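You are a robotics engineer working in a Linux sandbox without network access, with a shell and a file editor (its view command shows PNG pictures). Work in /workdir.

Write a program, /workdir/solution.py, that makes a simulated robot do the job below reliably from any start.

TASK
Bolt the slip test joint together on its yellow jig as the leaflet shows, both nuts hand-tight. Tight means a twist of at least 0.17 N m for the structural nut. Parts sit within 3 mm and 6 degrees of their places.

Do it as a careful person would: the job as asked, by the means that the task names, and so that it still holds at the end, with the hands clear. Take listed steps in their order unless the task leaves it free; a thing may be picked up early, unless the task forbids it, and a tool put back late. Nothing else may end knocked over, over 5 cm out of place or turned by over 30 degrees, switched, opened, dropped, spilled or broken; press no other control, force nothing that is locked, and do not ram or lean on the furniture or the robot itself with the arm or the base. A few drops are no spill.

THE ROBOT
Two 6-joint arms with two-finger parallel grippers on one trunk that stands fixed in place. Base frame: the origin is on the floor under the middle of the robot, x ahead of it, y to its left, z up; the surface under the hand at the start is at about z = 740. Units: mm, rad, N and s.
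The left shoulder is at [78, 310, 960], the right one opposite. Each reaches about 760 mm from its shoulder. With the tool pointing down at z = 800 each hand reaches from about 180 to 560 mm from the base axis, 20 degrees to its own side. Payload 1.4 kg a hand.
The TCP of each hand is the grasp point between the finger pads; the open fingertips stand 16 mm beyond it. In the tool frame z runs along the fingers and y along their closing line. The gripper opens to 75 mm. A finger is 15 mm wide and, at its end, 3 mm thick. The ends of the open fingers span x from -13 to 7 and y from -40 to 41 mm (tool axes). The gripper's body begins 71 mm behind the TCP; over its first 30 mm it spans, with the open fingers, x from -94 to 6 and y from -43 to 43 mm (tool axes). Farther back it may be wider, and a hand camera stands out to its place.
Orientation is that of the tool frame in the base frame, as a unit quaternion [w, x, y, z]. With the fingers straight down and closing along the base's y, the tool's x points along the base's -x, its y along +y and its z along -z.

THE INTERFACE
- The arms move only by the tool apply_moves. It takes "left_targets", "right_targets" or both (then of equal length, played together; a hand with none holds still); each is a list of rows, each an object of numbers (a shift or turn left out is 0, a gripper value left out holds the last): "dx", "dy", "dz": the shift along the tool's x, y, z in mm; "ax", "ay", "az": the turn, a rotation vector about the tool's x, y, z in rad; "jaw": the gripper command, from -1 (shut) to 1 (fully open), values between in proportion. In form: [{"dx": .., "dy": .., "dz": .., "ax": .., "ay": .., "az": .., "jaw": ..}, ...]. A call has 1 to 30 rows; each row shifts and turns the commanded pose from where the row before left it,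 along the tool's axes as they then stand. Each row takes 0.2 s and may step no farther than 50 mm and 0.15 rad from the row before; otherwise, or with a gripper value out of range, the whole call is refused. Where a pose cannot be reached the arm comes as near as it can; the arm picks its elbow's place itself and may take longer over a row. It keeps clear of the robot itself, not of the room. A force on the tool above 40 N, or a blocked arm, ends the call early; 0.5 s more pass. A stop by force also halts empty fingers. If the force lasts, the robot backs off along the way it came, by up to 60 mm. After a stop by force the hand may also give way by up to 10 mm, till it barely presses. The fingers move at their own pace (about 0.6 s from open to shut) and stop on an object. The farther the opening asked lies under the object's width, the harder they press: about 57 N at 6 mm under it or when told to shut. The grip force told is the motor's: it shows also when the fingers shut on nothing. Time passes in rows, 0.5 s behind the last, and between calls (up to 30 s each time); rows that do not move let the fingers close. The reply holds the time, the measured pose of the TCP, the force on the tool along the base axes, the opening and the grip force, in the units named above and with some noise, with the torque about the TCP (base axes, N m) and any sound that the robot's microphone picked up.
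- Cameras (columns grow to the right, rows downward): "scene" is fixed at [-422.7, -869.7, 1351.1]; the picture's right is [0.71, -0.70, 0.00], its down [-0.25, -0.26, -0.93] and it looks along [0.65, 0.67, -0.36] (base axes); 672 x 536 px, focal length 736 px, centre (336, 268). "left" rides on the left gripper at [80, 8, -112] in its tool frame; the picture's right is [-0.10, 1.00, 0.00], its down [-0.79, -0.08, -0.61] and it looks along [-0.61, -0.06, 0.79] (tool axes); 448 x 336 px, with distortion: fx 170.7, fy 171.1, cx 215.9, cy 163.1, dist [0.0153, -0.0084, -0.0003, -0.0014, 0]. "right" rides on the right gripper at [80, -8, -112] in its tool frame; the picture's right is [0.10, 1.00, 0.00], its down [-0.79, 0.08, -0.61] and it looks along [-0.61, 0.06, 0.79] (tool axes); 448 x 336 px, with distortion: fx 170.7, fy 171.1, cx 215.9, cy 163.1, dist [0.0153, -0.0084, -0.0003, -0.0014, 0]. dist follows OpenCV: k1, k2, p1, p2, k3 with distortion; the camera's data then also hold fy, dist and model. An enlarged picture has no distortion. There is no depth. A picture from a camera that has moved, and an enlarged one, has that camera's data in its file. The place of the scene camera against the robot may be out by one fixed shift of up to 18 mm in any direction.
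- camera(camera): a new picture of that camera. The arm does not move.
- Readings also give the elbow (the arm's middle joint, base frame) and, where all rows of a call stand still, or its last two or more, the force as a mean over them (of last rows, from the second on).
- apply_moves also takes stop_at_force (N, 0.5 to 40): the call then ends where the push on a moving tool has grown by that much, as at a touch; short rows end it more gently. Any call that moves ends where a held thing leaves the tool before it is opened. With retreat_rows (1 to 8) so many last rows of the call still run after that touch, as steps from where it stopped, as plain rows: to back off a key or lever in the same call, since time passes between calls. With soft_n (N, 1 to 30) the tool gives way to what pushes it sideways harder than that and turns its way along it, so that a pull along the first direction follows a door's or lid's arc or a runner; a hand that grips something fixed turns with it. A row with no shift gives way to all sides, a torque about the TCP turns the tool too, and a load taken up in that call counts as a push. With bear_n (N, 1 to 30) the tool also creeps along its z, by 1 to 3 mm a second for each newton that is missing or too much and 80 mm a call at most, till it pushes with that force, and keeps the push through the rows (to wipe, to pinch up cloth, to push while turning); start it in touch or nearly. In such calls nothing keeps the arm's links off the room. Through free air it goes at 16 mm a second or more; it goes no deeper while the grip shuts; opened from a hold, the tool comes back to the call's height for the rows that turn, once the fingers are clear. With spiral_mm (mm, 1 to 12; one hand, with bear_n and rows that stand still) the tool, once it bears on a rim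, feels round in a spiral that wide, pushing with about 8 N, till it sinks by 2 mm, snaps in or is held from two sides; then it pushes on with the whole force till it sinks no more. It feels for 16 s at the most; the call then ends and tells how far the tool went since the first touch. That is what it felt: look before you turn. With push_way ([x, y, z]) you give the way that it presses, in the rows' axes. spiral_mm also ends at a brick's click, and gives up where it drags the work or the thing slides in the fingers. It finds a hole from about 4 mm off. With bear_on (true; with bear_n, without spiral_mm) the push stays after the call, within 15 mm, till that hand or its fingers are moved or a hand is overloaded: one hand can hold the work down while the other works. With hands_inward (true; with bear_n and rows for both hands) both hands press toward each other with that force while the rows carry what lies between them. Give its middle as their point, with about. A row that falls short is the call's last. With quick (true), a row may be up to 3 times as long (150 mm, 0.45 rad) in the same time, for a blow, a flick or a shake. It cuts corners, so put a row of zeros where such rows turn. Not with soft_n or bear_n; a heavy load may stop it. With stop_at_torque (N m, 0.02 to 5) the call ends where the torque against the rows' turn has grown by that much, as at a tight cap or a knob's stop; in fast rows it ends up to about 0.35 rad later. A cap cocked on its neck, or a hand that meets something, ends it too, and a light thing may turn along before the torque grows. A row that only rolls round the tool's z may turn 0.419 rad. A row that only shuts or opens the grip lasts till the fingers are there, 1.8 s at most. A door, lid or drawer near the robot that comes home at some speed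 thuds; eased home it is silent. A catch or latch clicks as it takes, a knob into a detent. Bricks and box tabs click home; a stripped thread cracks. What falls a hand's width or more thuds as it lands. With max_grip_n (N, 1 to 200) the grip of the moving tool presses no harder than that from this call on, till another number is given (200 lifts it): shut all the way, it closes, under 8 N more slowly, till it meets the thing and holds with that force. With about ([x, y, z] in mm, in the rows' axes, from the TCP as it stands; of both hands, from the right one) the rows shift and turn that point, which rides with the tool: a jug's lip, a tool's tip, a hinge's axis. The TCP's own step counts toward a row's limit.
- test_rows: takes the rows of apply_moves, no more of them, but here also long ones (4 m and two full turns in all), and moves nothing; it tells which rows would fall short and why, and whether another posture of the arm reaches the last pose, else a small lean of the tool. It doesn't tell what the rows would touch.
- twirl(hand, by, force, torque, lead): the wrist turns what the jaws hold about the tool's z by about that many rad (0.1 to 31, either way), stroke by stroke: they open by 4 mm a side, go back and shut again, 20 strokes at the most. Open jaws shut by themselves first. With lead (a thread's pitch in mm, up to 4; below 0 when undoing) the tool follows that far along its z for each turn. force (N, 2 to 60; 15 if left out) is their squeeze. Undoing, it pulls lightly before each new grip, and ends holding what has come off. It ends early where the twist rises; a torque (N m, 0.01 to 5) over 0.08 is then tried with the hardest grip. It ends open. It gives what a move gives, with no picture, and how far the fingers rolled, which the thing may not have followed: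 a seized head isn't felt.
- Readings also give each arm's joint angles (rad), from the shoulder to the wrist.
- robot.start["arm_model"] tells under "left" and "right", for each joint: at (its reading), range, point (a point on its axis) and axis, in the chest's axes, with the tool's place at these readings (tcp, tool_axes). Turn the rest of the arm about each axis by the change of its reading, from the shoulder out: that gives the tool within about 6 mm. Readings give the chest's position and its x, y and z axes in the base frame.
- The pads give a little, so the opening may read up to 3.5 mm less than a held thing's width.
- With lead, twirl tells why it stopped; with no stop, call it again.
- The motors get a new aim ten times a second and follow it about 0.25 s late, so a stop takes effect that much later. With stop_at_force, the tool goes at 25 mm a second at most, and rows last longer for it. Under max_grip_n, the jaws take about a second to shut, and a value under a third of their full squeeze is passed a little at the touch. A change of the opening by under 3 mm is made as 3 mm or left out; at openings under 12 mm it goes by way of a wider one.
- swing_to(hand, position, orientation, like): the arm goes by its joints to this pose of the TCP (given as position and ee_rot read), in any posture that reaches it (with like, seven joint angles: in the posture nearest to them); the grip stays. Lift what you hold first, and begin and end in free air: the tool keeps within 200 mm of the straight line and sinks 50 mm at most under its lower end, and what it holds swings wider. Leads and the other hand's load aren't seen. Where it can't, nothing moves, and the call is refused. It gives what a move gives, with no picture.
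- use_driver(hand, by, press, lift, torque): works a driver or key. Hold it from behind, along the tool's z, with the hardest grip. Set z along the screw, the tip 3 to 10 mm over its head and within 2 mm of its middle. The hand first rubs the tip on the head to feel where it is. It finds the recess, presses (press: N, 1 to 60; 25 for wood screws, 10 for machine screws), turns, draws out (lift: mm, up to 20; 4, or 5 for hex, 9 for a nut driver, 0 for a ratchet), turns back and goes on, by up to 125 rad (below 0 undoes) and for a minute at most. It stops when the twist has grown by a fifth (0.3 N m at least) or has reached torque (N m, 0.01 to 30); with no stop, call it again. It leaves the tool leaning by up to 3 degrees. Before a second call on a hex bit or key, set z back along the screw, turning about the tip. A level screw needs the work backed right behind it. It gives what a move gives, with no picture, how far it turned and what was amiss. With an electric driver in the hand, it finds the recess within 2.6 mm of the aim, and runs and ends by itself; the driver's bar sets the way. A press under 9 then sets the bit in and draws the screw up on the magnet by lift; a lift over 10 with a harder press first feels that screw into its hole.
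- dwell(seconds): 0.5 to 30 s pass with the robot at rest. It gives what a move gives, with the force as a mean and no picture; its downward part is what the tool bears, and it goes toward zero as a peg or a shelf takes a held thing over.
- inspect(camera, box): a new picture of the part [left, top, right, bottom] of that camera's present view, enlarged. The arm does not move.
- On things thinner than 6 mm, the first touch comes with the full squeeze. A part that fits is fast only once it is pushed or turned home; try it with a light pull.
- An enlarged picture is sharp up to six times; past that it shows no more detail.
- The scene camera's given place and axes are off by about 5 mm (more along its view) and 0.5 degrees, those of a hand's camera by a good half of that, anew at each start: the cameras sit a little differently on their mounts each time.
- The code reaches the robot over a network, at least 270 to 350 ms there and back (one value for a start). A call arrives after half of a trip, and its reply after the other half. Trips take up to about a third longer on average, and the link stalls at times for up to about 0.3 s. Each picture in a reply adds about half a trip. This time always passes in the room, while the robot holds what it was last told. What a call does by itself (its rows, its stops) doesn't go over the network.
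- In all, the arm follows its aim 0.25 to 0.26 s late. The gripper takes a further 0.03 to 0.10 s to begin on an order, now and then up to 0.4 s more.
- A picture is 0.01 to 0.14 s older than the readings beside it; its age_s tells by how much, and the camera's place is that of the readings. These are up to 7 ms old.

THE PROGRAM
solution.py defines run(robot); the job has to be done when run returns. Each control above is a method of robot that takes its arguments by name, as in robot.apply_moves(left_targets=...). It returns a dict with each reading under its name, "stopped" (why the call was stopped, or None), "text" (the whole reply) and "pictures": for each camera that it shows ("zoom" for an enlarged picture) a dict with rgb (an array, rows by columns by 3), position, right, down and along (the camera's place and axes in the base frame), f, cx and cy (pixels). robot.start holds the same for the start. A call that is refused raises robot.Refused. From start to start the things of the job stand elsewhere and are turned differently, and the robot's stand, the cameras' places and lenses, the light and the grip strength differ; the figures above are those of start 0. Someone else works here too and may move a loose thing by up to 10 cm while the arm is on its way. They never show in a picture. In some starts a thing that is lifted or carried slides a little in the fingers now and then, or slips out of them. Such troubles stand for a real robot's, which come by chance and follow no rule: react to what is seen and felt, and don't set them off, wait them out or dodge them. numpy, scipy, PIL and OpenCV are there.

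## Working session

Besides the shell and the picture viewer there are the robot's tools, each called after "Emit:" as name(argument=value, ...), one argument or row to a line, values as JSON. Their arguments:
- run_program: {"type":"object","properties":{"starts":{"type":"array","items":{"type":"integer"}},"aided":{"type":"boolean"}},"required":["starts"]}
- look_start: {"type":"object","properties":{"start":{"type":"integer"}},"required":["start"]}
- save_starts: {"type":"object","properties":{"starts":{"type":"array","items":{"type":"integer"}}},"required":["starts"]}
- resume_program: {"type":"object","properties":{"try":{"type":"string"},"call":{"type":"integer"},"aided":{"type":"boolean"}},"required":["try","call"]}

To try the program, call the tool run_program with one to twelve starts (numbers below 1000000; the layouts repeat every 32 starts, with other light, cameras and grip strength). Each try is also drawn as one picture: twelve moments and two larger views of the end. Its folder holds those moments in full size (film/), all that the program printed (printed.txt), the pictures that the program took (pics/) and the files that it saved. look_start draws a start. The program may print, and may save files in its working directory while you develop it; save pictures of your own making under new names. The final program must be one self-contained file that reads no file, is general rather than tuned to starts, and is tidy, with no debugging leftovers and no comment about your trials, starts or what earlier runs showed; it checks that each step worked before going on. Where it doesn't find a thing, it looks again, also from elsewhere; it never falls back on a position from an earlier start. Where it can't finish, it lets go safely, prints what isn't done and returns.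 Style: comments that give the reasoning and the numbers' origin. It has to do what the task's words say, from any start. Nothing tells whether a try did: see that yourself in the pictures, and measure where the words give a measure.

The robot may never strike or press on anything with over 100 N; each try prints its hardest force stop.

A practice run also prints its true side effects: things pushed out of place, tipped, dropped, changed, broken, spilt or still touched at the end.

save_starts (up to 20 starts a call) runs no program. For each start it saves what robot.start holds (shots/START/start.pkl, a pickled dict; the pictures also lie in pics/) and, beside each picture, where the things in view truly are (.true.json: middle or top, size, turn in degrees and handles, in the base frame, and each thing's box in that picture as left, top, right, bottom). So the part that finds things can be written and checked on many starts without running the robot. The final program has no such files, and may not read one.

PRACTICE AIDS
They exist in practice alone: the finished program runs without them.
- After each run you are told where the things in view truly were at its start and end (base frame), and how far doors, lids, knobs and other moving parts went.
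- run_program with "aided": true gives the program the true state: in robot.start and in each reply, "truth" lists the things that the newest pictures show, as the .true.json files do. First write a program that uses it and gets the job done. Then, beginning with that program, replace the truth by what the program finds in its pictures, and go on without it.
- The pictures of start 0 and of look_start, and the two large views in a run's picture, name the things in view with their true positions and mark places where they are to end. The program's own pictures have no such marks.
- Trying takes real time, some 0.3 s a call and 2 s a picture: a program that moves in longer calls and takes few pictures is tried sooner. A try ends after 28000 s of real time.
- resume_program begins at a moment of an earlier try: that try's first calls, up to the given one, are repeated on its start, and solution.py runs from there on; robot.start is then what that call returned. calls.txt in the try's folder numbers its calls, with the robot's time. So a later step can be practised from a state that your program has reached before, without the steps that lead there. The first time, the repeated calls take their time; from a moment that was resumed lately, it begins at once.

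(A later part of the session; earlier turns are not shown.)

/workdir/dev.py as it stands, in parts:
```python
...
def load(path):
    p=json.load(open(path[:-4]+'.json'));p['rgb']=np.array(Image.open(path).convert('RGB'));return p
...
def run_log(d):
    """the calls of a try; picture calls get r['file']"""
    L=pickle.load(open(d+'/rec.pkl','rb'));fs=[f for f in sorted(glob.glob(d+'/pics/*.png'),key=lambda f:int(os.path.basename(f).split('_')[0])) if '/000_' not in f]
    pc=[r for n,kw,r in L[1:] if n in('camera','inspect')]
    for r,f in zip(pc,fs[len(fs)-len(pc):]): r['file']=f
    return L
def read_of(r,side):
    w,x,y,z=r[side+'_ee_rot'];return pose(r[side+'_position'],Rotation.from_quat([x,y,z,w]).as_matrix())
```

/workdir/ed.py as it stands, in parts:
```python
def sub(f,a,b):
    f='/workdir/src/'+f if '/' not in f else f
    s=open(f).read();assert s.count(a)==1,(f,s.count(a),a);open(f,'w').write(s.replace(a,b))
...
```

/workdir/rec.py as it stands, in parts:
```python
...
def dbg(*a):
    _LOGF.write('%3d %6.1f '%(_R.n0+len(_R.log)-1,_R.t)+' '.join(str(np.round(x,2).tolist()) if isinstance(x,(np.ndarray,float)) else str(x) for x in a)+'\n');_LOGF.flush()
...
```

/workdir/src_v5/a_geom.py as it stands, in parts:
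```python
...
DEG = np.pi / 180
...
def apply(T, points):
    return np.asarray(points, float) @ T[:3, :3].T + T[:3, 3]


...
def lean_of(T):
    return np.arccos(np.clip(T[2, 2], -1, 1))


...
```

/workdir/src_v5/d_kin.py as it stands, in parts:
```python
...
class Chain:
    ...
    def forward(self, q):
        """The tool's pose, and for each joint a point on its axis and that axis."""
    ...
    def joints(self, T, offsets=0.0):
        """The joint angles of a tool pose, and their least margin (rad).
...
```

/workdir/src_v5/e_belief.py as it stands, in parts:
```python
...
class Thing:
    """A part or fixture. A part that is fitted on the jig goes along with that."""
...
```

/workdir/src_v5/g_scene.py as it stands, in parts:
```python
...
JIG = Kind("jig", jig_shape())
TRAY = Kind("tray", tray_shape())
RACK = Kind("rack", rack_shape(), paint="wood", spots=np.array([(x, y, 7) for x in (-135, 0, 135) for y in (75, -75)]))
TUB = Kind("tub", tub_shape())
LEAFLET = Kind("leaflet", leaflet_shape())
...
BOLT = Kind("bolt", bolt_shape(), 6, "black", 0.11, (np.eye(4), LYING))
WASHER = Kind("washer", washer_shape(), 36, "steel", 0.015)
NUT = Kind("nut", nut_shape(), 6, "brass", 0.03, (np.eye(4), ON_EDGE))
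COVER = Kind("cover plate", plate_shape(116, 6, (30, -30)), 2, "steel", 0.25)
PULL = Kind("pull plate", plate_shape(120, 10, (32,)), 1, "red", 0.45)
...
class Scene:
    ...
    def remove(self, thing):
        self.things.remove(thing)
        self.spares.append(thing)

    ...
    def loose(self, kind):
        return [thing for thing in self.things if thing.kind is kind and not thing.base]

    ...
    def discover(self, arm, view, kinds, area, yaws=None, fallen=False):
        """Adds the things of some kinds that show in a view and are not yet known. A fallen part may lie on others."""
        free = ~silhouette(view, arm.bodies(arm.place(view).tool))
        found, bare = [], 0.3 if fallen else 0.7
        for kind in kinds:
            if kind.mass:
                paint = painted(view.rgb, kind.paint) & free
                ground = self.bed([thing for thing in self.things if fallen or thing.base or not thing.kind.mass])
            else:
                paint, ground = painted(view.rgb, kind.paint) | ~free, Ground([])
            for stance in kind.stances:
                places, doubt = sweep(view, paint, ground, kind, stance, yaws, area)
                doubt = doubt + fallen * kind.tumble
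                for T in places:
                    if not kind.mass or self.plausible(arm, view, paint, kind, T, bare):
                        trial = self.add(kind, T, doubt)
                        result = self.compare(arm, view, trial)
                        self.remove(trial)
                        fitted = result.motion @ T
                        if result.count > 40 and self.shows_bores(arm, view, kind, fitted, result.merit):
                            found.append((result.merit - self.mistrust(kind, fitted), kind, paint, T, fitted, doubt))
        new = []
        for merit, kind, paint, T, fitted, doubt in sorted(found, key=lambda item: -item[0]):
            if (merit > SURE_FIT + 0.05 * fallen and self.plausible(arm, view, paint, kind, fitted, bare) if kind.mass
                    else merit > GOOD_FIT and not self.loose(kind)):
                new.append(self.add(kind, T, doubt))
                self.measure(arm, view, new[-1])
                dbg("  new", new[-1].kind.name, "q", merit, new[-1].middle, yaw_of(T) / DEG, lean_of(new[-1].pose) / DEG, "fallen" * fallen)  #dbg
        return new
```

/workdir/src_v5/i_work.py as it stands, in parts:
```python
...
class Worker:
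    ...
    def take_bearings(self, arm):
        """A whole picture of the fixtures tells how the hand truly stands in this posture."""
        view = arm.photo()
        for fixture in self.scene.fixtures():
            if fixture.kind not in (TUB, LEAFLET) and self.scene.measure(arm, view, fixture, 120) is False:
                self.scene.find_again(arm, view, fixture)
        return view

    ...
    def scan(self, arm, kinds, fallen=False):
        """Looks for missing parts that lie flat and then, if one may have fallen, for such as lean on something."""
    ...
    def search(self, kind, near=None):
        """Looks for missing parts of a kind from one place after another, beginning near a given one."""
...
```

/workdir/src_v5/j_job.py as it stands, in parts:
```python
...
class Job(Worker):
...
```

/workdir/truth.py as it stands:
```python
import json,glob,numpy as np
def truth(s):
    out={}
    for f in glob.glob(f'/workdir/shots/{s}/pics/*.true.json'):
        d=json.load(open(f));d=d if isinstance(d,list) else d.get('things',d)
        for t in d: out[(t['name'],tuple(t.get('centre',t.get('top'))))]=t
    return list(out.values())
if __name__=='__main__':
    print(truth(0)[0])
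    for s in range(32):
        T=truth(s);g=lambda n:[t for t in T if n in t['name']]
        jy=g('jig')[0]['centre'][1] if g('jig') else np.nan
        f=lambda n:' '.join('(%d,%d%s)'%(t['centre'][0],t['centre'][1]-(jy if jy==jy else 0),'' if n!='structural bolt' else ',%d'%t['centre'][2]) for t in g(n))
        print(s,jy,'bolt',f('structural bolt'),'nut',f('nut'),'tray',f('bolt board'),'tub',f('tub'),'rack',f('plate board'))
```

View /workdir/v/a.png

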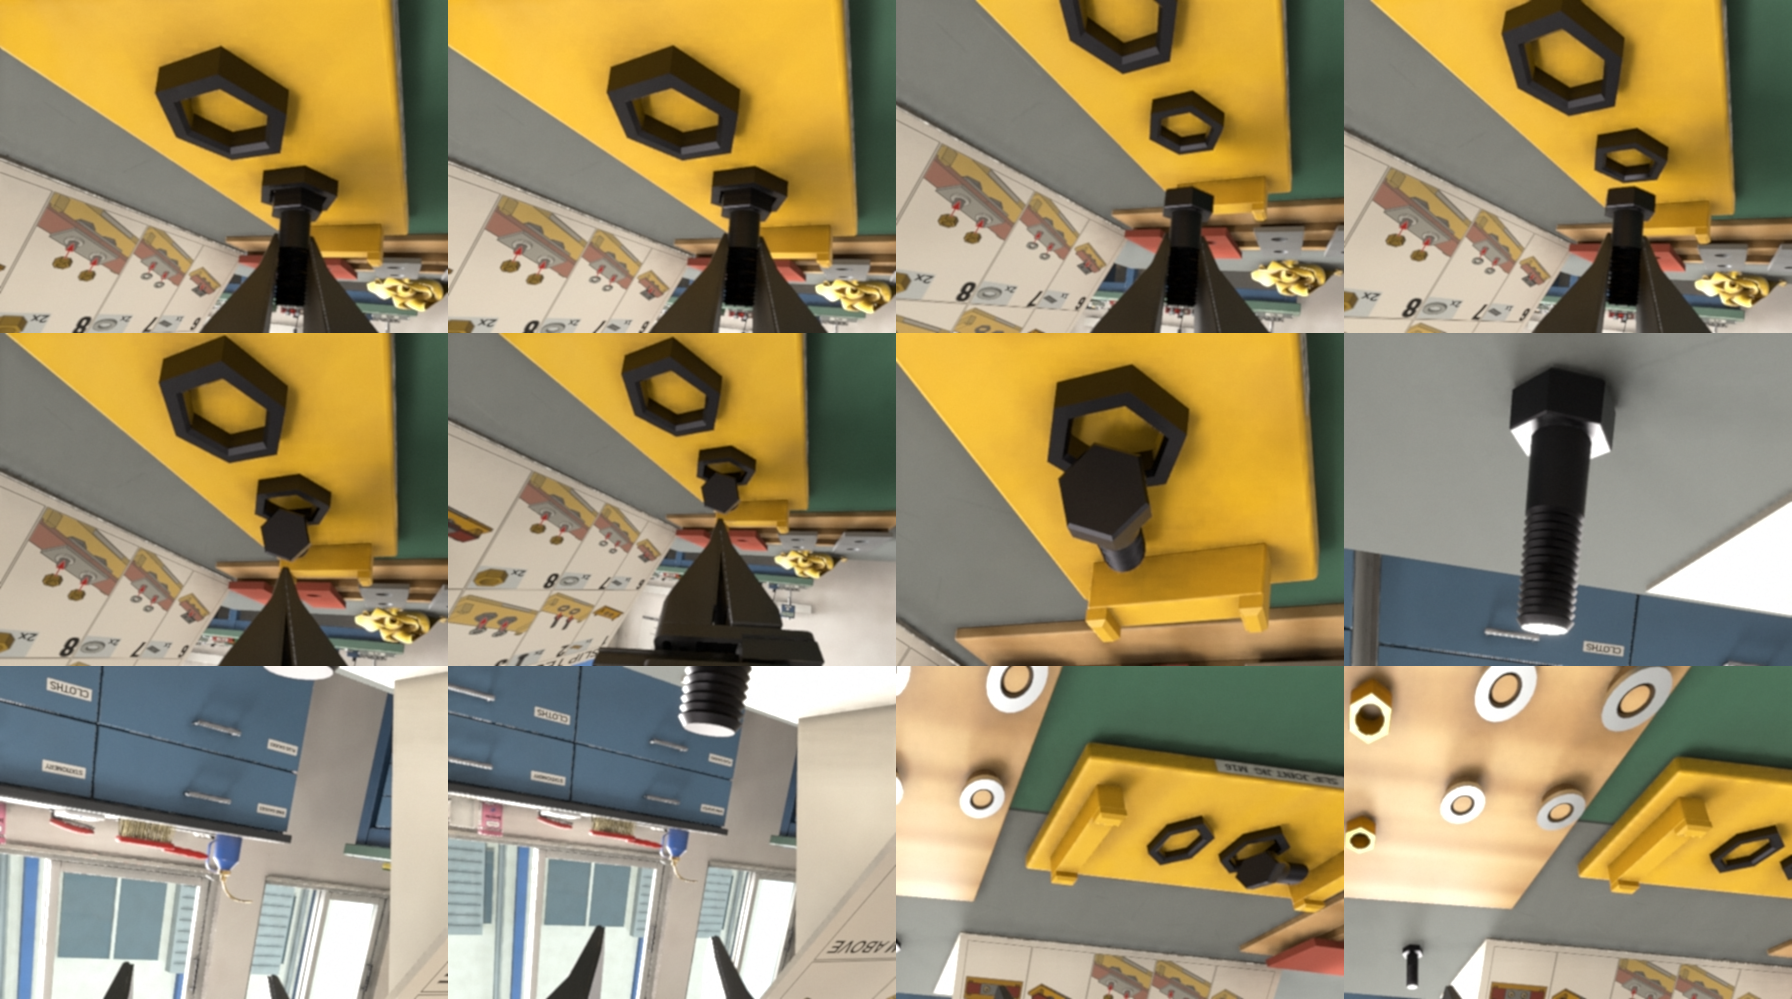

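```bash
cd /workdir && python - <<'E'
import glob,re
for f in sorted(glob.glob('runs/01[256]_start*/dbg.txt')):
    cur=None;out=[]
    for l in open(f):
        if ' offer ' in l:
            w=l.split();cur=[w[0],w[3],re.search(r'ht (\S+)',l).group(1),[]];out.append(cur)
        elif 'lowered to' in l and cur:
            m=re.search(r'to (\S+) off \[(\S+), (\S+), (\S+)\] lean (\S+) enough (\S+)',l);a=list(map(float,m.groups()));cur[3].append(a)
        elif 'SETBACK' in l and cur and 'go down' in l: cur.append('FAIL')
    for c in out:
        n=len(c[3]);exp=1 if c[1]=='nut' else 2
        if n>exp or len(c)>4: print(f.split('/')[1][:3],f.split('start')[1][:3],c[0],c[1],c[2],' | '.join('%.0f:%.1f,%.1f,%.1f'%tuple(a[:4]) for a in c[3]),*c[4:])
E
```

```text
012 23/ 158 pull -89/30 28:-0.6,0.3,33.4 | 22:-0.3,-1.3,30.9 FAIL
012 23/ 172 pull -89/27 28:-0.8,0.4,34.0 | 22:-0.6,-0.0,33.1 FAIL
012 23/ 186 pull -89/26 28:0.0,-1.0,32.4 | 22:-0.1,0.1,26.6 | -1:-0.3,-0.0,3.5 | -6:-0.1,0.1,-0.4
012 3/d 383 pull 90/30 28:-0.3,0.0,32.8 | 22:-0.2,0.4,25.0 | -1:0.0,0.5,2.1
012 7/d 232 pull 90/35 28:0.2,0.6,32.8 | 22:-0.3,0.8,25.6 | -1:0.6,1.7,3.2
012 7/d 496 nut 60/30 11:-0.1,-0.3,14.4 | 7:1.1,1.4,10.4
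015 193 80 bolt 50/62 1:0.2,0.4,6.3 | -5:3.5,5.0,8.1 FAIL
015 193 94 bolt 52/65 1:1.4,2.4,7.9 | -5:4.6,7.8,9.8 FAIL
015 194 79 bolt -29/59 1:0.2,-0.4,6.0 | -5:3.0,-2.2,6.9 FAIL
015 194 93 bolt -30/61 1:1.9,-0.9,6.8 | -5:4.8,-2.8,8.1 FAIL
015 194 107 bolt -31/68 1:-1.0,0.0,6.0 | -5:-0.1,-0.3,4.7 | 11:0.9,-0.1,6.8
015 208 95 bolt 53/64 1:0.6,0.8,6.6 | -5:3.1,3.6,7.9 FAIL
015 208 109 bolt 50/66 1:1.4,2.2,7.1 | -5:1.9,1.6,8.5 FAIL
015 221 435 nut 59/30 11:-0.2,0.6,14.8 | 7:1.1,1.5,10.7
016 224 79 bolt -30/55 1:0.3,-0.2,6.3 | -5:1.1,-0.8,6.1 FAIL
016 224 93 bolt -30/55 1:-0.8,0.6,5.9 | -5:-0.0,-0.5,0.6 | -1:-0.3,-0.5,0.8
016 225 331 nut 71/48 11:-0.8,1.1,14.3 | 7:-0.0,0.6,11.4
016 229 104 washer 20/35 38:5.8,2.2,46.6 FAIL
016 229 165 cover -90/45 34:0.5,-0.7,38.5 | 28:-0.6,0.1,29.5 | -1:1.2,-0.6,3.3 | -6:0.9,-0.7,0.3
016 240 246 cover -90/39 18:-0.5,-0.6,21.0 | 3:-0.2,0.6,7.8 | -2:0.3,0.3,3.4
016 248 81 bolt -30/63 1:-0.0,-0.6,6.3 | -5:2.6,-2.8,7.7 FAIL
016 251 37 bolt 63/45 1:0.2,1.0,5.4 | -5:0.5,0.7,4.8 | -1:0.5,0.5,5.6 | -6:0.1,0.7,5.0 FAIL
```

```bash
cd /workdir && cat off.py dev.py t65.py tail_drop.py; sed -n 66,108p runs/016_start251/calls.txt | cut -c1-110 | awk '{printf "%s; ", $0} END {print ""}' | cut -c1-1500
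```

```text
"""offline harness on run 009"""
from dev import *
from truth import truth
class FR:
    def __init__(s,d):
        s.log=pickle.load(open(d+'/rec.pkl','rb'));s.start=s.log[0][2]
        for k in s.start['pictures']: s.start['pictures'][k]['rgb']=load(f'{d}/pics/000_{k}.png')['rgb']
        s.next=None
    def camera(s,camera): return {'pictures':{camera:load(s.next)}}
    def inspect(s,camera,box): return {'pictures':{'zoom':load(s.next)}}
def setup(st,run='009'):
    d=f'runs/{run}_start{st}';r=FR(d);B=Belief()
    fs=[f for f in sorted(glob.glob(d+'/pics/*.png')) if '/000_' not in f]
    arms={};files={}
    for side,part in(('right',fs[:13]),('left',fs[13:])):
        A=Arm(r,side,B);r.next=part[0];A.find_fingers();arms[side]=A;files[side]=part[1:]
    return r,B,arms,files
def shot(r,A,f):
    r.next=f;return A.photo(None if 'zoom' not in f else [0,0,1,1])
STARTS=(0,2,24,1,16,7,28,3,15,23,26,10)
import json,glob,pickle,os,sys,time
from PIL import Image
for _f in sorted(glob.glob('/workdir/src/[a-z]_*.py')): exec(compile(open(_f).read(),_f,'exec'))
np.set_printoptions(suppress=True,linewidth=200,precision=2)
def load(path):
    p=json.load(open(path[:-4]+'.json'));p['rgb']=np.array(Image.open(path).convert('RGB'));return p
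def draw(view,bodies,cover=(),s=2,col=(255,0,255),img=None,limit=1500):
    if img is None: img=cv2.resize(view.rgb,None,fx=s,fy=s,interpolation=cv2.INTER_CUBIC)
    c=Contour(view,bodies,cover,limit)
    if len(c):
        for u in view.pixels(c.points)[0]: cv2.circle(img,(int(((u[0]+.5)*s-.5)*16),int(((u[1]+.5)*s-.5)*16)),10,col,-1,cv2.LINE_AA,4)
    return img
def sheet(imgs,cols,out='v/a.png'):
    h=max(i.shape[0] for i in imgs);w=max(i.shape[1] for i in imgs);rows=(len(imgs)+cols-1)//cols
    M=np.zeros((h*rows,w*cols,3),np.uint8)
    for k,i in enumerate(imgs): M[k//cols*h:k//cols*h+i.shape[0],k%cols*w:k%cols*w+i.shape[1]]=i
    Image.fromarray(M).save('/workdir/'+out)
VERB=[False]
def dbg(*a):
    if VERB[0]: print(' '.join(str(np.round(x,2).tolist()) if isinstance(x,(np.ndarray,float)) else str(x) for x in a))
def deg6(v): return np.round(np.asarray(v)/[1,1,1,DEG,DEG,DEG],1)
def chi(r): H,P,s,C=r.lesson;return float(np.sqrt(s@np.linalg.solve(P,s)))
def run_log(d):
    """the calls of a try; picture calls get r['file']"""
    L=pickle.load(open(d+'/rec.pkl','rb'));fs=[f for f in sorted(glob.glob(d+'/pics/*.png'),key=lambda f:int(os.path.basename(f).split('_')[0])) if '/000_' not in f]
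    pc=[r for n,kw,r in L[1:] if n in('camera','inspect')]
    for r,f in zip(pc,fs[len(fs)-len(pc):]): r['file']=f
    return L
def read_of(r,side):
    w,x,y,z=r[side+'_ee_rot'];return pose(r[side+'_position'],Rotation.from_quat([x,y,z,w]).as_matrix())
"""replays find_held on the first picture after each plate grasp"""
import sys,os
if os.environ.get('SRC'):
    s=open('/workdir/dev.py').read().replace('/workdir/src/','/workdir/'+os.environ['SRC']+'/');exec(s)
else: exec(open('/workdir/dev.py').read())
import re
for d in sys.argv[1:]:
    L=run_log(d);sh={};lines=open(d+'/dbg.txt').read().split('\n')
    fl=[eval(l.split('fingers ')[1]) for l in lines if ' fingers [' in l];sh=dict(zip(('right','left'),fl))
    for i,l in enumerate(lines):
        m=re.search(r'take (cover plate|pull plate) \[.*\] (\w+) cost \S+ ht (-?\d+)/(-?\d+)',l)
        if not m or int(m[4])<44: continue
        kind=COVER if m[1][0]=='c' else PULL;side=m[2]
        h=next(x for x in lines[i:] if 'held q' in x);n=int(h.split()[0])
        tt=next((x for x in lines[i:] if 'lowered' in x),'')[-4:]
        v=View(load(L[n][2]['file']));op=L[n-1][2][side+'_gripper_width']
        st=inverse(read_of(L[0][2],side))@View({**L[0][2]['pictures'][side],'rgb':np.full((336,448,3),9,np.uint8)}).camera
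        tool=v.camera@inverse(st);v.camera=tool@shifted(st,np.array(sh[side]));v.tool=tool
        A=Arm.__new__(Arm);A.place=lambda v:v;A.opening=op;A.held=kind
        best=None
        tilt=min(TILTS,key=lambda t:abs(t/DEG-int(m[4])))
        for hd in ENDWISE[:1+(kind is PULL)]:
          for along in (0,15,-15):
            ih=inverse(rim_grasp(hd,tilt,*((6,-3) if kind is COVER else (10,-1)),along))
            r=fit([v],[(kind.shape,tool@ih)],[(fingers_cover(op),tool)],apply(tool,[0,0,10]),spread(2,2,1,1,1,1))
            if best is None or r.quality*r.count>best[0]: best=(r.quality*r.count,ih,along)
        best=best if not os.environ.get('AL') else (0,inverse(best[1]),0) and best;A.in_hand=best[1];log=[];dbg=lambda *a:log.append('%.2f/%d%s'%(a[1],a[3],a[-1]))
        A.find_held(v,[]);H=inverse(A.in_hand)
        print(d[-3:],n,kind.name[:4],'tilt %.0f along %d ->'%(tilt/DEG,best[2]),'%.1f'%-np.degrees(np.arcsin(H[2,0])),(H[:3,3]-inverse(best[1])[:3,3]).round(1),log,tt,'eye %.1f'%(apply(H@inverse(tool),v.camera[:3,3])[2]-kind.corners[:,2].max()))
# ---- lets parts fall on purpose, to practise the recovery (development only)
_RNG=None;_DROPPED=set();_send=Arm.send;_take=Worker.take;_PLAN={}
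def _take2(job,move):
    global _RNG
    if _RNG is None: _RNG=np.random.default_rng(int(abs(_R.start['left_position'][0]*1000+_R.start['right_position'][1]*77)))
    n=len(job.fitted);_PLAN.clear()
    if n not in _DROPPED and _RNG.random()<.75: _PLAN.update(z=move.tool[2,3]+_RNG.uniform(35,60),later=int(_RNG.choice([0,0,1,1,1])),share=_RNG.uniform(.15,.7))
    _DROPPED.add(n);_take(job,move)
def _send2(arm,aims,opening=None,**o):
    if arm.held and _PLAN and len(aims)>4 and opening is None:
        if _PLAN['later']: _PLAN['later']-=1;_PLAN['z']=None
        else:
            k=int(_PLAN['share']*len(aims)) if _PLAN['z'] is None else next((i for i,a in enumerate(aims) if a[2,3]>_PLAN['z']),len(aims)-2)
            k=max(k-2,1);_PLAN.clear();_send(arm,aims[:k]);_send(arm,aims[k:k+3],min(arm.opening+25,75));_send(arm,[arm.aim],0)
            dbg('DROPPED',arm.held.name,arm.pose[:3,3]);raise Halted('dropped')
    _send(arm,aims,opening,**o)
Worker.take=_take2;Arm.send=_send2
def _short_run(job,seat): job.rise(job.out)
Job.run_down=_short_run
66 159.3 s apply_moves; 67 161.9 s apply_moves; 68 162.3 s inspect; 69 166.1 s apply_moves; 70 176.9 s apply_moves; 71 177.4 s camera; 72 178.0 s inspect; 73 181.7 s apply_moves; 74 182.2 s inspect; 75 183.5 s inspect; 76 185.6 s apply_moves; 77 188.5 s apply_moves; 78 192.8 s apply_moves; 79 193.2 s camera; 80 194.0 s inspect; 81 198.2 s inspect; 82 201.8 s inspect; 83 215.2 s apply_moves; 84 215.7 s camera; 85 216.5 s inspect; 86 220.5 s inspect; 87 224.2 s inspect; 88 235.8 s apply_moves; 89 236.2 s camera; 90 237.0 s inspect; 91 240.5 s inspect; 92 242.0 s inspect; 93 255.4 s apply_moves; 94 255.8 s camera; 95 256.6 s inspect; 96 259.1 s inspect; 97 261.8 s inspect; 98 271.6 s apply_moves; 99 272.1 s camera; 100 273.0 s inspect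; 101 276.2 s inspect; 102 278.2 s inspect; 103 288.9 s apply_moves; 104 294.5 s apply_moves; 105 294.9 s camera; 106 296.0 s inspect; 107 311.6 s apply_moves; 108 317.9 s apply_moves; 
```

```bash
cd /workdir && cat > t70.py <<'E'
"""t70.py RUN ck side drop-x drop-y calls..: replays search views (whole picture + 3 tiles from each call on) with a part forgotten"""
from dev import *
import dev
def restored(d,ck):
    L=run_log(d);c=pickle.load(open(f'{d}/ck{ck}.pkl','rb'))
    class R:
        start=c['start'];n=0
        def camera(s,camera): s.n+=1;return {'pictures':{camera:load(L[s.n-1][2]['file'])}}
        def inspect(s,camera,box): s.n+=1;return {'pictures':{'zoom':load(L[s.n-1][2]['file'])}}
    for p in R.start['pictures'].values(): p['rgb']=np.full((336,448,3),99,np.uint8)
    r=R();job=Job(r);S=job.scene;K={k.name:k for k in (JIG,TRAY,RACK,TUB,LEAFLET,BOLT,WASHER,NUT,COVER,PULL)}
    al=[Thing(S.belief) for _ in c['things']];S.belief.mean,S.belief.covariance=c['mean'],c['cov']
    for t,(k,b,o,base) in zip(al,c['things']): t.kind,t.block,t.origin,t.base=K[k],b,o,None if base is None else al[base]
    S.things,S.spares=al[:c['n']],al[c['n']:];job.jig=al[c['jig']]
    for a,v in zip(job.arms,c['arms']): a.__dict__.update(v)
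    return L,r,job
if __name__=='__main__':
  for n in map(int,sys.argv[3:]):
    L,r,job=restored(sys.argv[1],sys.argv[2]);S=job.scene
    for t in S.loose(BOLT): S.remove(t)
    arm=job.right if L[n][1]['camera']=='right' else job.left;arm.opening=75;r.n=n
    dev.dbg=lambda *a: print('   ',*[np.round(x,2) if isinstance(x,(float,np.ndarray)) else x for x in a]) if a[0].strip() in('new','cand') else None
    print(n);job.take_bearings(arm);job.scan(arm,(BOLT,),True)
E
python - <<'E'
import sys;sys.path.insert(0,'/workdir')
from ed import sub
sub('/workdir/src/g_scene.py','''                        fitted = result.motion @ T
''','''                        fitted = result.motion @ T
                        dbg("   cand", kind.name, result.merit, result.count, apply(fitted, kind.middle), lean_of(fitted) / DEG, "fallen" * fallen)  #dbg
''')
E
cat ed.py; python t70.py runs/016_start251 0 79 84 89 94 99 2>&1 | awk '$1!="cand" || $3>0.4'
```

```text
def sub(f,a,b):
    f='/workdir/src/'+f if '/' not in f else f
    s=open(f).read();assert s.count(a)==1,(f,s.count(a),a);open(f,'w').write(s.replace(a,b))
def between(f,a,b,new):
    f='/workdir/src/'+f if '/' not in f else f
    s=open(f).read();i=s.index(a);j=len(s) if b is None else s.index(b,i);open(f,'w').write(s[:i]+new+s[j:])
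79
       cand bolt 0.59 82 [ 772.04 -194.38  767.62] 0.01 
       cand bolt 0.57 82 [ 769.92 -194.59  768.51] 0.06 
       cand bolt 0.54 81 [ 776.02 -194.41  766.01] 0.14 
       cand bolt 0.46 55 [ 784.92 -194.31  750.72] 95.28 
       cand bolt 0.46 77 [ 819.62 -193.73  750.31] 95.32 
       cand bolt 0.47 79 [ 804.62 -194.11  750.33] 95.29 
       cand bolt 0.61 81 [ 772.22 -194.59  767.63] 0.01 
       cand bolt 0.56 81 [ 769.95 -194.6   768.49] 0.05 
       cand bolt 0.52 81 [ 776.02 -194.62  766.09] 0.12 
       cand bolt 0.46 81 [ 767.86 -194.54  769.27] 0.1 
       cand bolt 0.42 54 [ 786.74 -194.32  750.34] 95.31 
       cand bolt 0.42 76 [ 818.7  -194.07  750.25] 95.32 
       cand bolt 0.49 78 [ 805.66 -194.19  750.17] 95.28 
       cand bolt 0.41 79 [ 801.4  -194.37  751.39] 95.33 
      new bolt q 0.61 [ 772.02 -194.57  767.66] 20.38 0.0 
       cand bolt 0.41 100 [570.94 108.55 765.64] 95.36 
       cand bolt 0.5 83 [ 758.12 -194.77  775.09] 1.41 fallen
       cand bolt 0.45 31 [ 802.51 -195.64  759.88] 23.27 fallen
       cand bolt 0.48 89 [571.21 108.72 764.78] 96.38 fallen
       cand bolt 0.7 98 [565.49 109.57 762.36] 103.13 fallen
       cand bolt 0.44 49 [694.52 231.3  753.37] 109.5 fallen
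       cand bolt 0.66 115 [561.09 103.51 766.7 ] 103.59 fallen
      new bolt q 0.7 [565.36 109.52 762.38] 171.51 103.1 fallen
84
       cand bolt 0.56 82 [ 772.55 -194.23  767.54] 0.02 
       cand bolt 0.52 83 [ 770.63 -193.98  768.44] 0.06 
       cand bolt 0.51 80 [ 805.97 -199.64  750.27] 95.29 
       cand bolt 0.47 79 [ 808.83 -199.92  749.24] 95.24 
       cand bolt 0.46 55 [ 786.5  -196.59  750.29] 95.31 
       cand bolt 0.54 81 [ 772.85 -194.5   767.61] 0.01 
       cand bolt 0.5 81 [ 770.38 -194.24  768.47] 0.05 
       cand bolt 0.51 79 [ 806.17 -199.68  750.29] 95.29 
       cand bolt 0.43 80 [ 802.53 -199.12  751.54] 95.35 
       cand bolt 0.42 55 [ 777.71 -195.38  750.37] 95.31 
       cand bolt 0.48 79 [ 808.74 -200.07  749.29] 95.25 
       cand bolt 0.56 82 [ 774.5  -194.46  766.52] 2.49 fallen
       cand bolt 0.49 78 [ 771.5  -194.2   763.17] 24.78 fallen
       cand bolt 0.54 75 [ 805.66 -199.19  748.93] 5.06 fallen
       cand bolt 0.51 80 [ 805.73 -199.31  750.17] 94.1 fallen
       cand bolt 0.57 65 [ 778.58 -195.3   762.66] 71.15 fallen
       cand bolt 0.53 78 [ 817.19 -201.04  744.28] 96.2 fallen
       cand bolt 0.45 81 [ 789.91 -197.14  758.01] 90.78 fallen
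       cand bolt 0.5 66 [ 768.16 -193.59  768.32] 73.2 fallen
       cand bolt 0.56 81 [ 775.06 -194.62  766.41] 2.2 fallen
       cand bolt 0.5 77 [ 772.34 -193.99  762.63] 25.66 fallen
       cand bolt 0.48 75 [ 806.13 -199.17  749.01] 5.73 fallen
       cand bolt 0.5 79 [ 805.57 -199.26  750.51] 94.13 fallen
       cand bolt 0.44 80 [ 790.13 -196.96  758.19] 91.02 fallen
       cand bolt 0.58 64 [ 779.51 -195.43  762.56] 72.0 fallen
       cand bolt 0.51 77 [ 817.49 -200.95  744.46] 96.63 fallen
       cand bolt 0.65 98 [565.85 108.08 762.16] 102.53 fallen
       cand bolt 0.63 96 [566.39 108.62 761.61] 102.5 fallen
       cand bolt 0.57 115 [561.58 103.57 766.37] 102.93 fallen
89
       cand bolt 0.59 81 [ 772.25 -194.8   767.74] 0.01 
       cand bolt 0.56 80 [ 774.78 -194.25  766.65] 0.1 
       cand bolt 0.59 81 [ 769.99 -195.37  768.68] 0.07 
       cand bolt 0.44 76 [ 820.17 -184.13  750.42] 95.33 
       cand bolt 0.44 55 [ 786.42 -191.83  750.53] 95.29 
       cand bolt 0.45 78 [ 804.81 -187.55  750.12] 95.28 
       cand bolt 0.42 54 [ 789.86 -191.14  749.35] 95.4 
       cand bolt 0.62 79 [ 772.54 -194.48  767.51] 0.04 
       cand bolt 0.52 79 [ 769.28 -195.46  768.67] 0.07 
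       cand bolt 0.5 78 [ 777.13 -193.68  765.7 ] 0.16 
       cand bolt 0.43 74 [ 817.86 -184.41  750.43] 95.33 
       cand bolt 0.44 52 [ 785.86 -191.62  750.5 ] 95.3 
       cand bolt 0.45 77 [ 803.92 -187.56  750.3 ] 95.3 
      new bolt q 0.62 [ 772.61 -194.51  767.6 ] 40.76 0.01 
       cand bolt 0.42 37 [ 787.87 -191.23  746.28] 103.36 fallen
       cand bolt 0.44 39 [ 788.18 -190.89  748.3 ] 98.35 fallen
94
       cand bolt 0.47 85 [561.88 108.89 766.07] 95.31 
       cand bolt 0.66 77 [567.35 108.82 760.55] 102.64 fallen
      new bolt q 0.66 [566.25 107.74 761.7 ] 171.51 102.42 fallen
99
       cand bolt 0.48 75 [570.74 109.19 765.66] 95.35 
       cand bolt 0.43 84 [561.92 112.24 765.85] 95.32 
       cand bolt 0.46 88 [562.1   97.33 773.73] 95.35 
       cand bolt 0.64 53 [575.23 107.97 758.74] 107.51 fallen
       cand bolt 0.69 73 [565.35 110.72 762.36] 103.36 fallen
       cand bolt 0.61 89 [559.06 100.85 768.56] 104.01 fallen
      new bolt q 0.69 [565.11 110.38 762.59] 171.51 103.2 fallen
```

```bash
cd /workdir && awk '$1>=66 && $1<=84' runs/016_start248/dbg.txt | grep -v "measure \(tray\|rack\)\|slide 3\|slide 12" | cut -c1-170; python - <<'E'
from dev import *
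L=run_log('runs/016_start248')
for n in (79,80):
    k,kw,r=L[n];print(n,k,len(kw.get('left_targets',[])),r.get('left_position'),r.get('left_joint angles'),[x for x in r if 'reach' in x],[r[x] for x in r if 'reach' in x])
L=run_log('runs/016_start251')
for n in (69,70,73):
    k,kw,r=L[n];print(n,k,len(kw.get('right_targets',[])),r.get('right_position'),r.get('right_joint angles'),[r[x] for x in r if 'reach' in x])
E
cat src/d_kin.py
```

```text
 68  165.3    measure bolt q 0.71 n 339 [0.6, -0.7, -1.4, -0.4, 0.5, -1.1] chi 1.75
 68  165.3 take bolt [343.39, -17.07, 752.17] left cost 7.1 ht 58/-31 skew [0.0, 0.0] stop
 68  165.3  travel right [270.0, -450.0, 1000.0] [0, 0, 0, 0, 0, 0]
 69  175.7  travel left [364.46, 17.69, 820.36] [0, 0, 0, 0, 100, 100]
 71  181.8    measure jig q 0.79 n 571 [-2.1, -6.1, 3.4, -0.7, 0.3, -0.3] chi 2.5
 72  181.8    measure bolt q 0.59 n 383 [2.5, 2.3, 0.3, -0.0, -0.1, -0.2] chi 1.74
 74  185.8    measure bolt q 0.57 n 407 [-0.9, -0.9, 0.6, 0.5, -0.3, 0.1] chi 2.33
 74  185.8   at 16.0 miss [-1.1, -1.4, -0.9, 0.1, 0.3, 0.3] lead [0.4, -0.3, 0.5, -0.2, 0.0, 0.0] F [-3.3, 1.7, 1.8]
 76  188.4    measure bolt q 0.58 n 404 [-0.4, -0.8, -2.5, 0.0, -0.1, 0.1] chi 1.56
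 76  188.4   at 0.0 miss [-0.2, -0.8, -1.4, 0.2, -0.4, 0.1] lead [-0.4, -1.0, -0.1, -0.4, 0.5, 0.1] F [-1.3, 1.2, 2.8]
 77  191.0   shut 14.7 [0.4, -0.1, -1.4, 0.2, -0.4, 0.2]
 79  193.5    held q 0.72 n 358 [0.4, 0.3, -1.0, -0.2, -0.7, -0.0] slide 0.3 *
 79  193.5  travel left [303.99, -157.75, 850.27] [34, 14, 0, 0, 0, 0]
 80  200.6   HALTED left hand out of reach, approached as far as the arm can [-0.3, -0.2, 1.6] [0.05, 0.08, -0.03]
 80  200.6 SETBACK left hand out of reach, approached as far as the arm can
 81  201.7 offer bolt -30 cost 1.61 ht -30/63 margin 1.09
 81  201.7  travel left [540.32, -124.05, 846.18] [0, 0, 0, 0, 0, 0]
 83  206.0    measure jig q 0.75 n 573 [0.6, -2.1, 0.7, -0.4, -0.3, -0.4] chi 1.66
 84  206.0    held q 0.76 n 165 [0.0, 0.0, -0.1, -0.1, -0.4, 0.1] slide 0.3 *
 84  206.0    measure jig q 0.8 n 563 [-0.0, 0.2, -0.0, -0.0, 0.0, 0.0] chi 0.44
79 inspect 0 None None [] []
80 apply_moves 25 [302.6, -140.8, 858.1] [1.197, 0.508, 0.0, 1.995, -0.271, 2.084, 0.461] ['left hand out of reach, approached as far as the arm can'] ["row 23 (row 23: the arm would meet the robot's body; short by 9.0 mm and 0.052 rad)"]
69 apply_moves 16 [473.8, 71.6, 903.0] [0.691, 1.162, 0.0, 0.346, 1.243, 1.52, 0.328] ["row 10 (row 10: the arm can't take that pose from this posture; short by 11.0 mm and 0.087 rad)"]
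70 apply_moves 18 [730.8, -197.3, 842.5] [0.141, 1.079, 0.0, 1.094, -0.103, 1.552, 0.094] []
73 apply_moves 9 [763.9, -196.6, 797.9] [0.056, 1.538, 0.0, 0.339, 0.232, 1.152, -0.101] []

# ---------------------------------------------------------------------------
# Kinematics in closed form. All functions here also take stacks of poses.
# ---------------------------------------------------------------------------

# Link sizes, from the points and axes of robot.start["arm_model"].
SHOULDER, UPPER_ARM, FOREARM, WRIST = 20.0, 264.0, 252.2, 73.9
STRAIGHT_ELBOW = 0.240
TCP_FROM_WRIST = np.array([44.0, 0.0, 166.4])
DOWN = np.diag([-1.0, 1.0, -1.0])


def about(axis, angle):
    angle = np.asarray(angle, float)
    return rotation(angle.reshape(-1, 1) * np.eye(3)[axis]).reshape(angle.shape + (3, 3))


def poses(places, turns):
    T = np.zeros(np.broadcast_shapes(np.shape(places)[:-1], turns.shape[:-2]) + (4, 4))
    T[..., :3, :3], T[..., :3, 3], T[..., 3, 3] = turns, places, 1
    return T


def hand_turn(heading, tilt):
    """Fingers that close level and point toward a heading, tilted up from straight down.

    With a positive tilt the camera is below the hand, with a negative one above it.
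    """
    return about(2, heading) @ about(1, -np.asarray(tilt, float)) @ DOWN


def tilt_of(tools):
    return np.arctan2(-tools[..., 2, 0], -tools[..., 2, 2])


class Chain:
    def __init__(self, start, side):
        model = start["arm_model"][side]
        self.base = np.array(start["chest position"]) + [*model["point"][0][:2], model["point"][1][2]]
        # The model lists a third joint that this arm lacks. The right arm counts some joints
        # the other way round, but their ranges are symmetric where it matters.
        self.limits = np.delete(np.array(model["range"], float), 2, 0)

    def forward(self, q):
        """The tool's pose, and for each joint a point on its axis and that axis."""
        q = np.moveaxis(np.asarray(q, float), -1, 0)
        plane = about(2, -q[0])
        out, side, up = (plane[..., k] for k in range(3))
        pitch = q[1] + q[2] + q[3]
        points = [self.base + 0 * out, self.base + SHOULDER * out]
        for length, angle in ((UPPER_ARM, q[1]), (FOREARM, q[1] + q[2] - STRAIGHT_ELBOW), (WRIST, pitch)):
            points.append(points[-1] + length * (np.sin(angle)[..., None] * out + np.cos(angle)[..., None] * up))
        wrist = plane @ about(1, pitch - np.pi)
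        R = wrist @ about(0, q[4] - np.pi / 2) @ about(2, q[5]) @ DOWN
        axes = [-up, side, side, side, wrist[..., 0], -R[..., 2]]
        return poses(points[-1] + R @ TCP_FROM_WRIST, R), np.stack(points + points[-1:], -2), np.stack(axes, -2)

    def joints(self, T, offsets=0.0):
        """The joint angles of a tool pose, and their least margin (rad).

        A nearly straight arm is unsteady, so spare reach counts by its square, with 42 mm as 1 rad.
        """
        R = T[..., :3, :3]
        x, y, z = np.moveaxis(T[..., :3, 3] - R @ TCP_FROM_WRIST - self.base, -1, 0)
        heading = np.arctan2(y, x)
        M = about(2, -heading) @ R @ DOWN
        pitch = np.arctan2(M[..., 0, 2], M[..., 2, 2]) + np.pi
        out, up = np.hypot(x, y) - SHOULDER - WRIST * np.sin(pitch), z - WRIST * np.cos(pitch)
        cosine = (out ** 2 + up ** 2 - UPPER_ARM ** 2 - FOREARM ** 2) / (2 * UPPER_ARM * FOREARM)
        bend = np.arccos(np.clip(cosine, -1, 1))
        lift = np.arctan2(out, up) - np.arctan2(FOREARM * np.sin(bend), UPPER_ARM + FOREARM * np.cos(bend))
        q = np.stack([-heading, lift, bend + STRAIGHT_ELBOW, wrap(pitch - lift - bend - STRAIGHT_ELBOW),
                      np.pi / 2 - np.arcsin(np.clip(M[..., 1, 2], -1, 1)),
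                      np.arctan2(M[..., 1, 0], M[..., 1, 1])], -1)
        margin = np.minimum(q - offsets - self.limits[:, 0], self.limits[:, 1] - q + offsets).min(-1)
        return q, np.minimum(margin, (np.maximum(UPPER_ARM + FOREARM - np.hypot(out, up), 0) / 42) ** 2)

    def jacobian(self, q):
        T, points, axes = self.forward(q)
        return np.c_[np.cross(axes, T[:3, 3] - points), axes].T

    def weight_torques(self, q, load=0.0):
        """N m on each joint from the links, taken as point masses of a light arm, and a load (kg)."""
        T, points, axes = self.forward(q)
        places = np.array([(points[1] + points[2]) / 2, (points[2] + points[3]) / 2, points[4],
                           apply(T, [-30, 0, -100]), T[:3, 3]])
        weights = 9.81e-3 * np.array([1.0, 1.0, 0.45, 0.8, load])
        borne = np.arange(6)[:, None] <= [1, 2, 3, 5, 5]
        levers = ((places - points[:, None]) * (borne * weights)[..., None]).sum(1)
        return (np.cross(levers, -UP) * axes).sum(1)
```

```bash
cd /workdir && python - <<'E'
from dev import *
rows=[]
for f in sorted(glob.glob('runs/01[0-6]_start*/rec.pkl')):
    L=pickle.load(open(f,'rb'))
    if 'arm_model' not in L[0][2]: continue
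    C={s:Chain(L[0][2],s) for s in('left','right')}
    for i,(k,kw,r) in enumerate(L[1:],1):
        if k!='apply_moves': continue
        s='left' if 'left_targets' in kw else 'right'
        q=C[s].joints(read_of(r,s))[0];P=C[s].forward(q)[1]
        why=[r[x] for x in r if 'out of reach' in x]
        rows.append((P[3],P[4],P[2],s,f.split('/')[1],i,why))
        if why: print(f.split('/')[1],i,s,P[3].round(),P[4].round(),why[0][:70])
P=np.array([r[0] for r in rows])
for lo in range(0,400,40):
    m=(np.abs(P[:,1])>=lo)&(np.abs(P[:,1])<lo+40)
    if m.any(): print(lo,m.sum(),np.sort(P[m,0])[:6].round())
E
```

```text
010_start0 203 right [ 417.   95. 1014.] [443. 124. 952.] row 1 (row 1: the arm is stretched; short by 11.0 mm and 0.035 rad)
010_start7 233 left [ 585.  351. 1046.] [582. 351. 972.] row 5 (row 5: joint 4 at its end (1 is at the shoulder); short by 11.0
011_start3 172 left [ 516.   30. 1014.] [556.   6. 957.] row 1 (row 1: the arm is stretched; short by 8.0 mm and 0.0 rad)
011_start3 174 left [517.  29. 987.] [555.   7. 927.] row 2 (row 2: the arm is stretched; short by 8.0 mm and 0.0 rad)
014_start101 311 left [ 554.  408. 1105.] [ 546.  406. 1031.] row 7 (row 7: joint 4 at its end (1 is at the shoulder); short by 8.0 
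016_start248 80 left [ 185.  -19. 1030.] [207. -73. 984.] row 23 (row 23: the arm would meet the robot's body; short by 9.0 mm a
016_start251 69 right [ 448.   21. 1140.] [ 469.   39. 1072.] row 10 (row 10: the arm can't take that pose from this posture; short 
0 1593 [185. 185. 264. 264. 264. 287.]
40 1280 [231. 233. 241. 241. 254. 255.]
80 1203 [254. 257. 258. 265. 272. 275.]
120 1579 [196. 213. 213. 214. 217. 217.]
160 922 [197. 200. 210. 237. 241. 250.]
200 549 [326. 335. 338. 339. 340. 340.]
240 447 [346. 348. 348. 348. 349. 350.]
280 471 [301. 304. 304. 308. 314. 314.]
320 329 [327. 334. 335. 337. 338. 339.]
360 213 [335. 338. 364. 365. 366. 366.]
```

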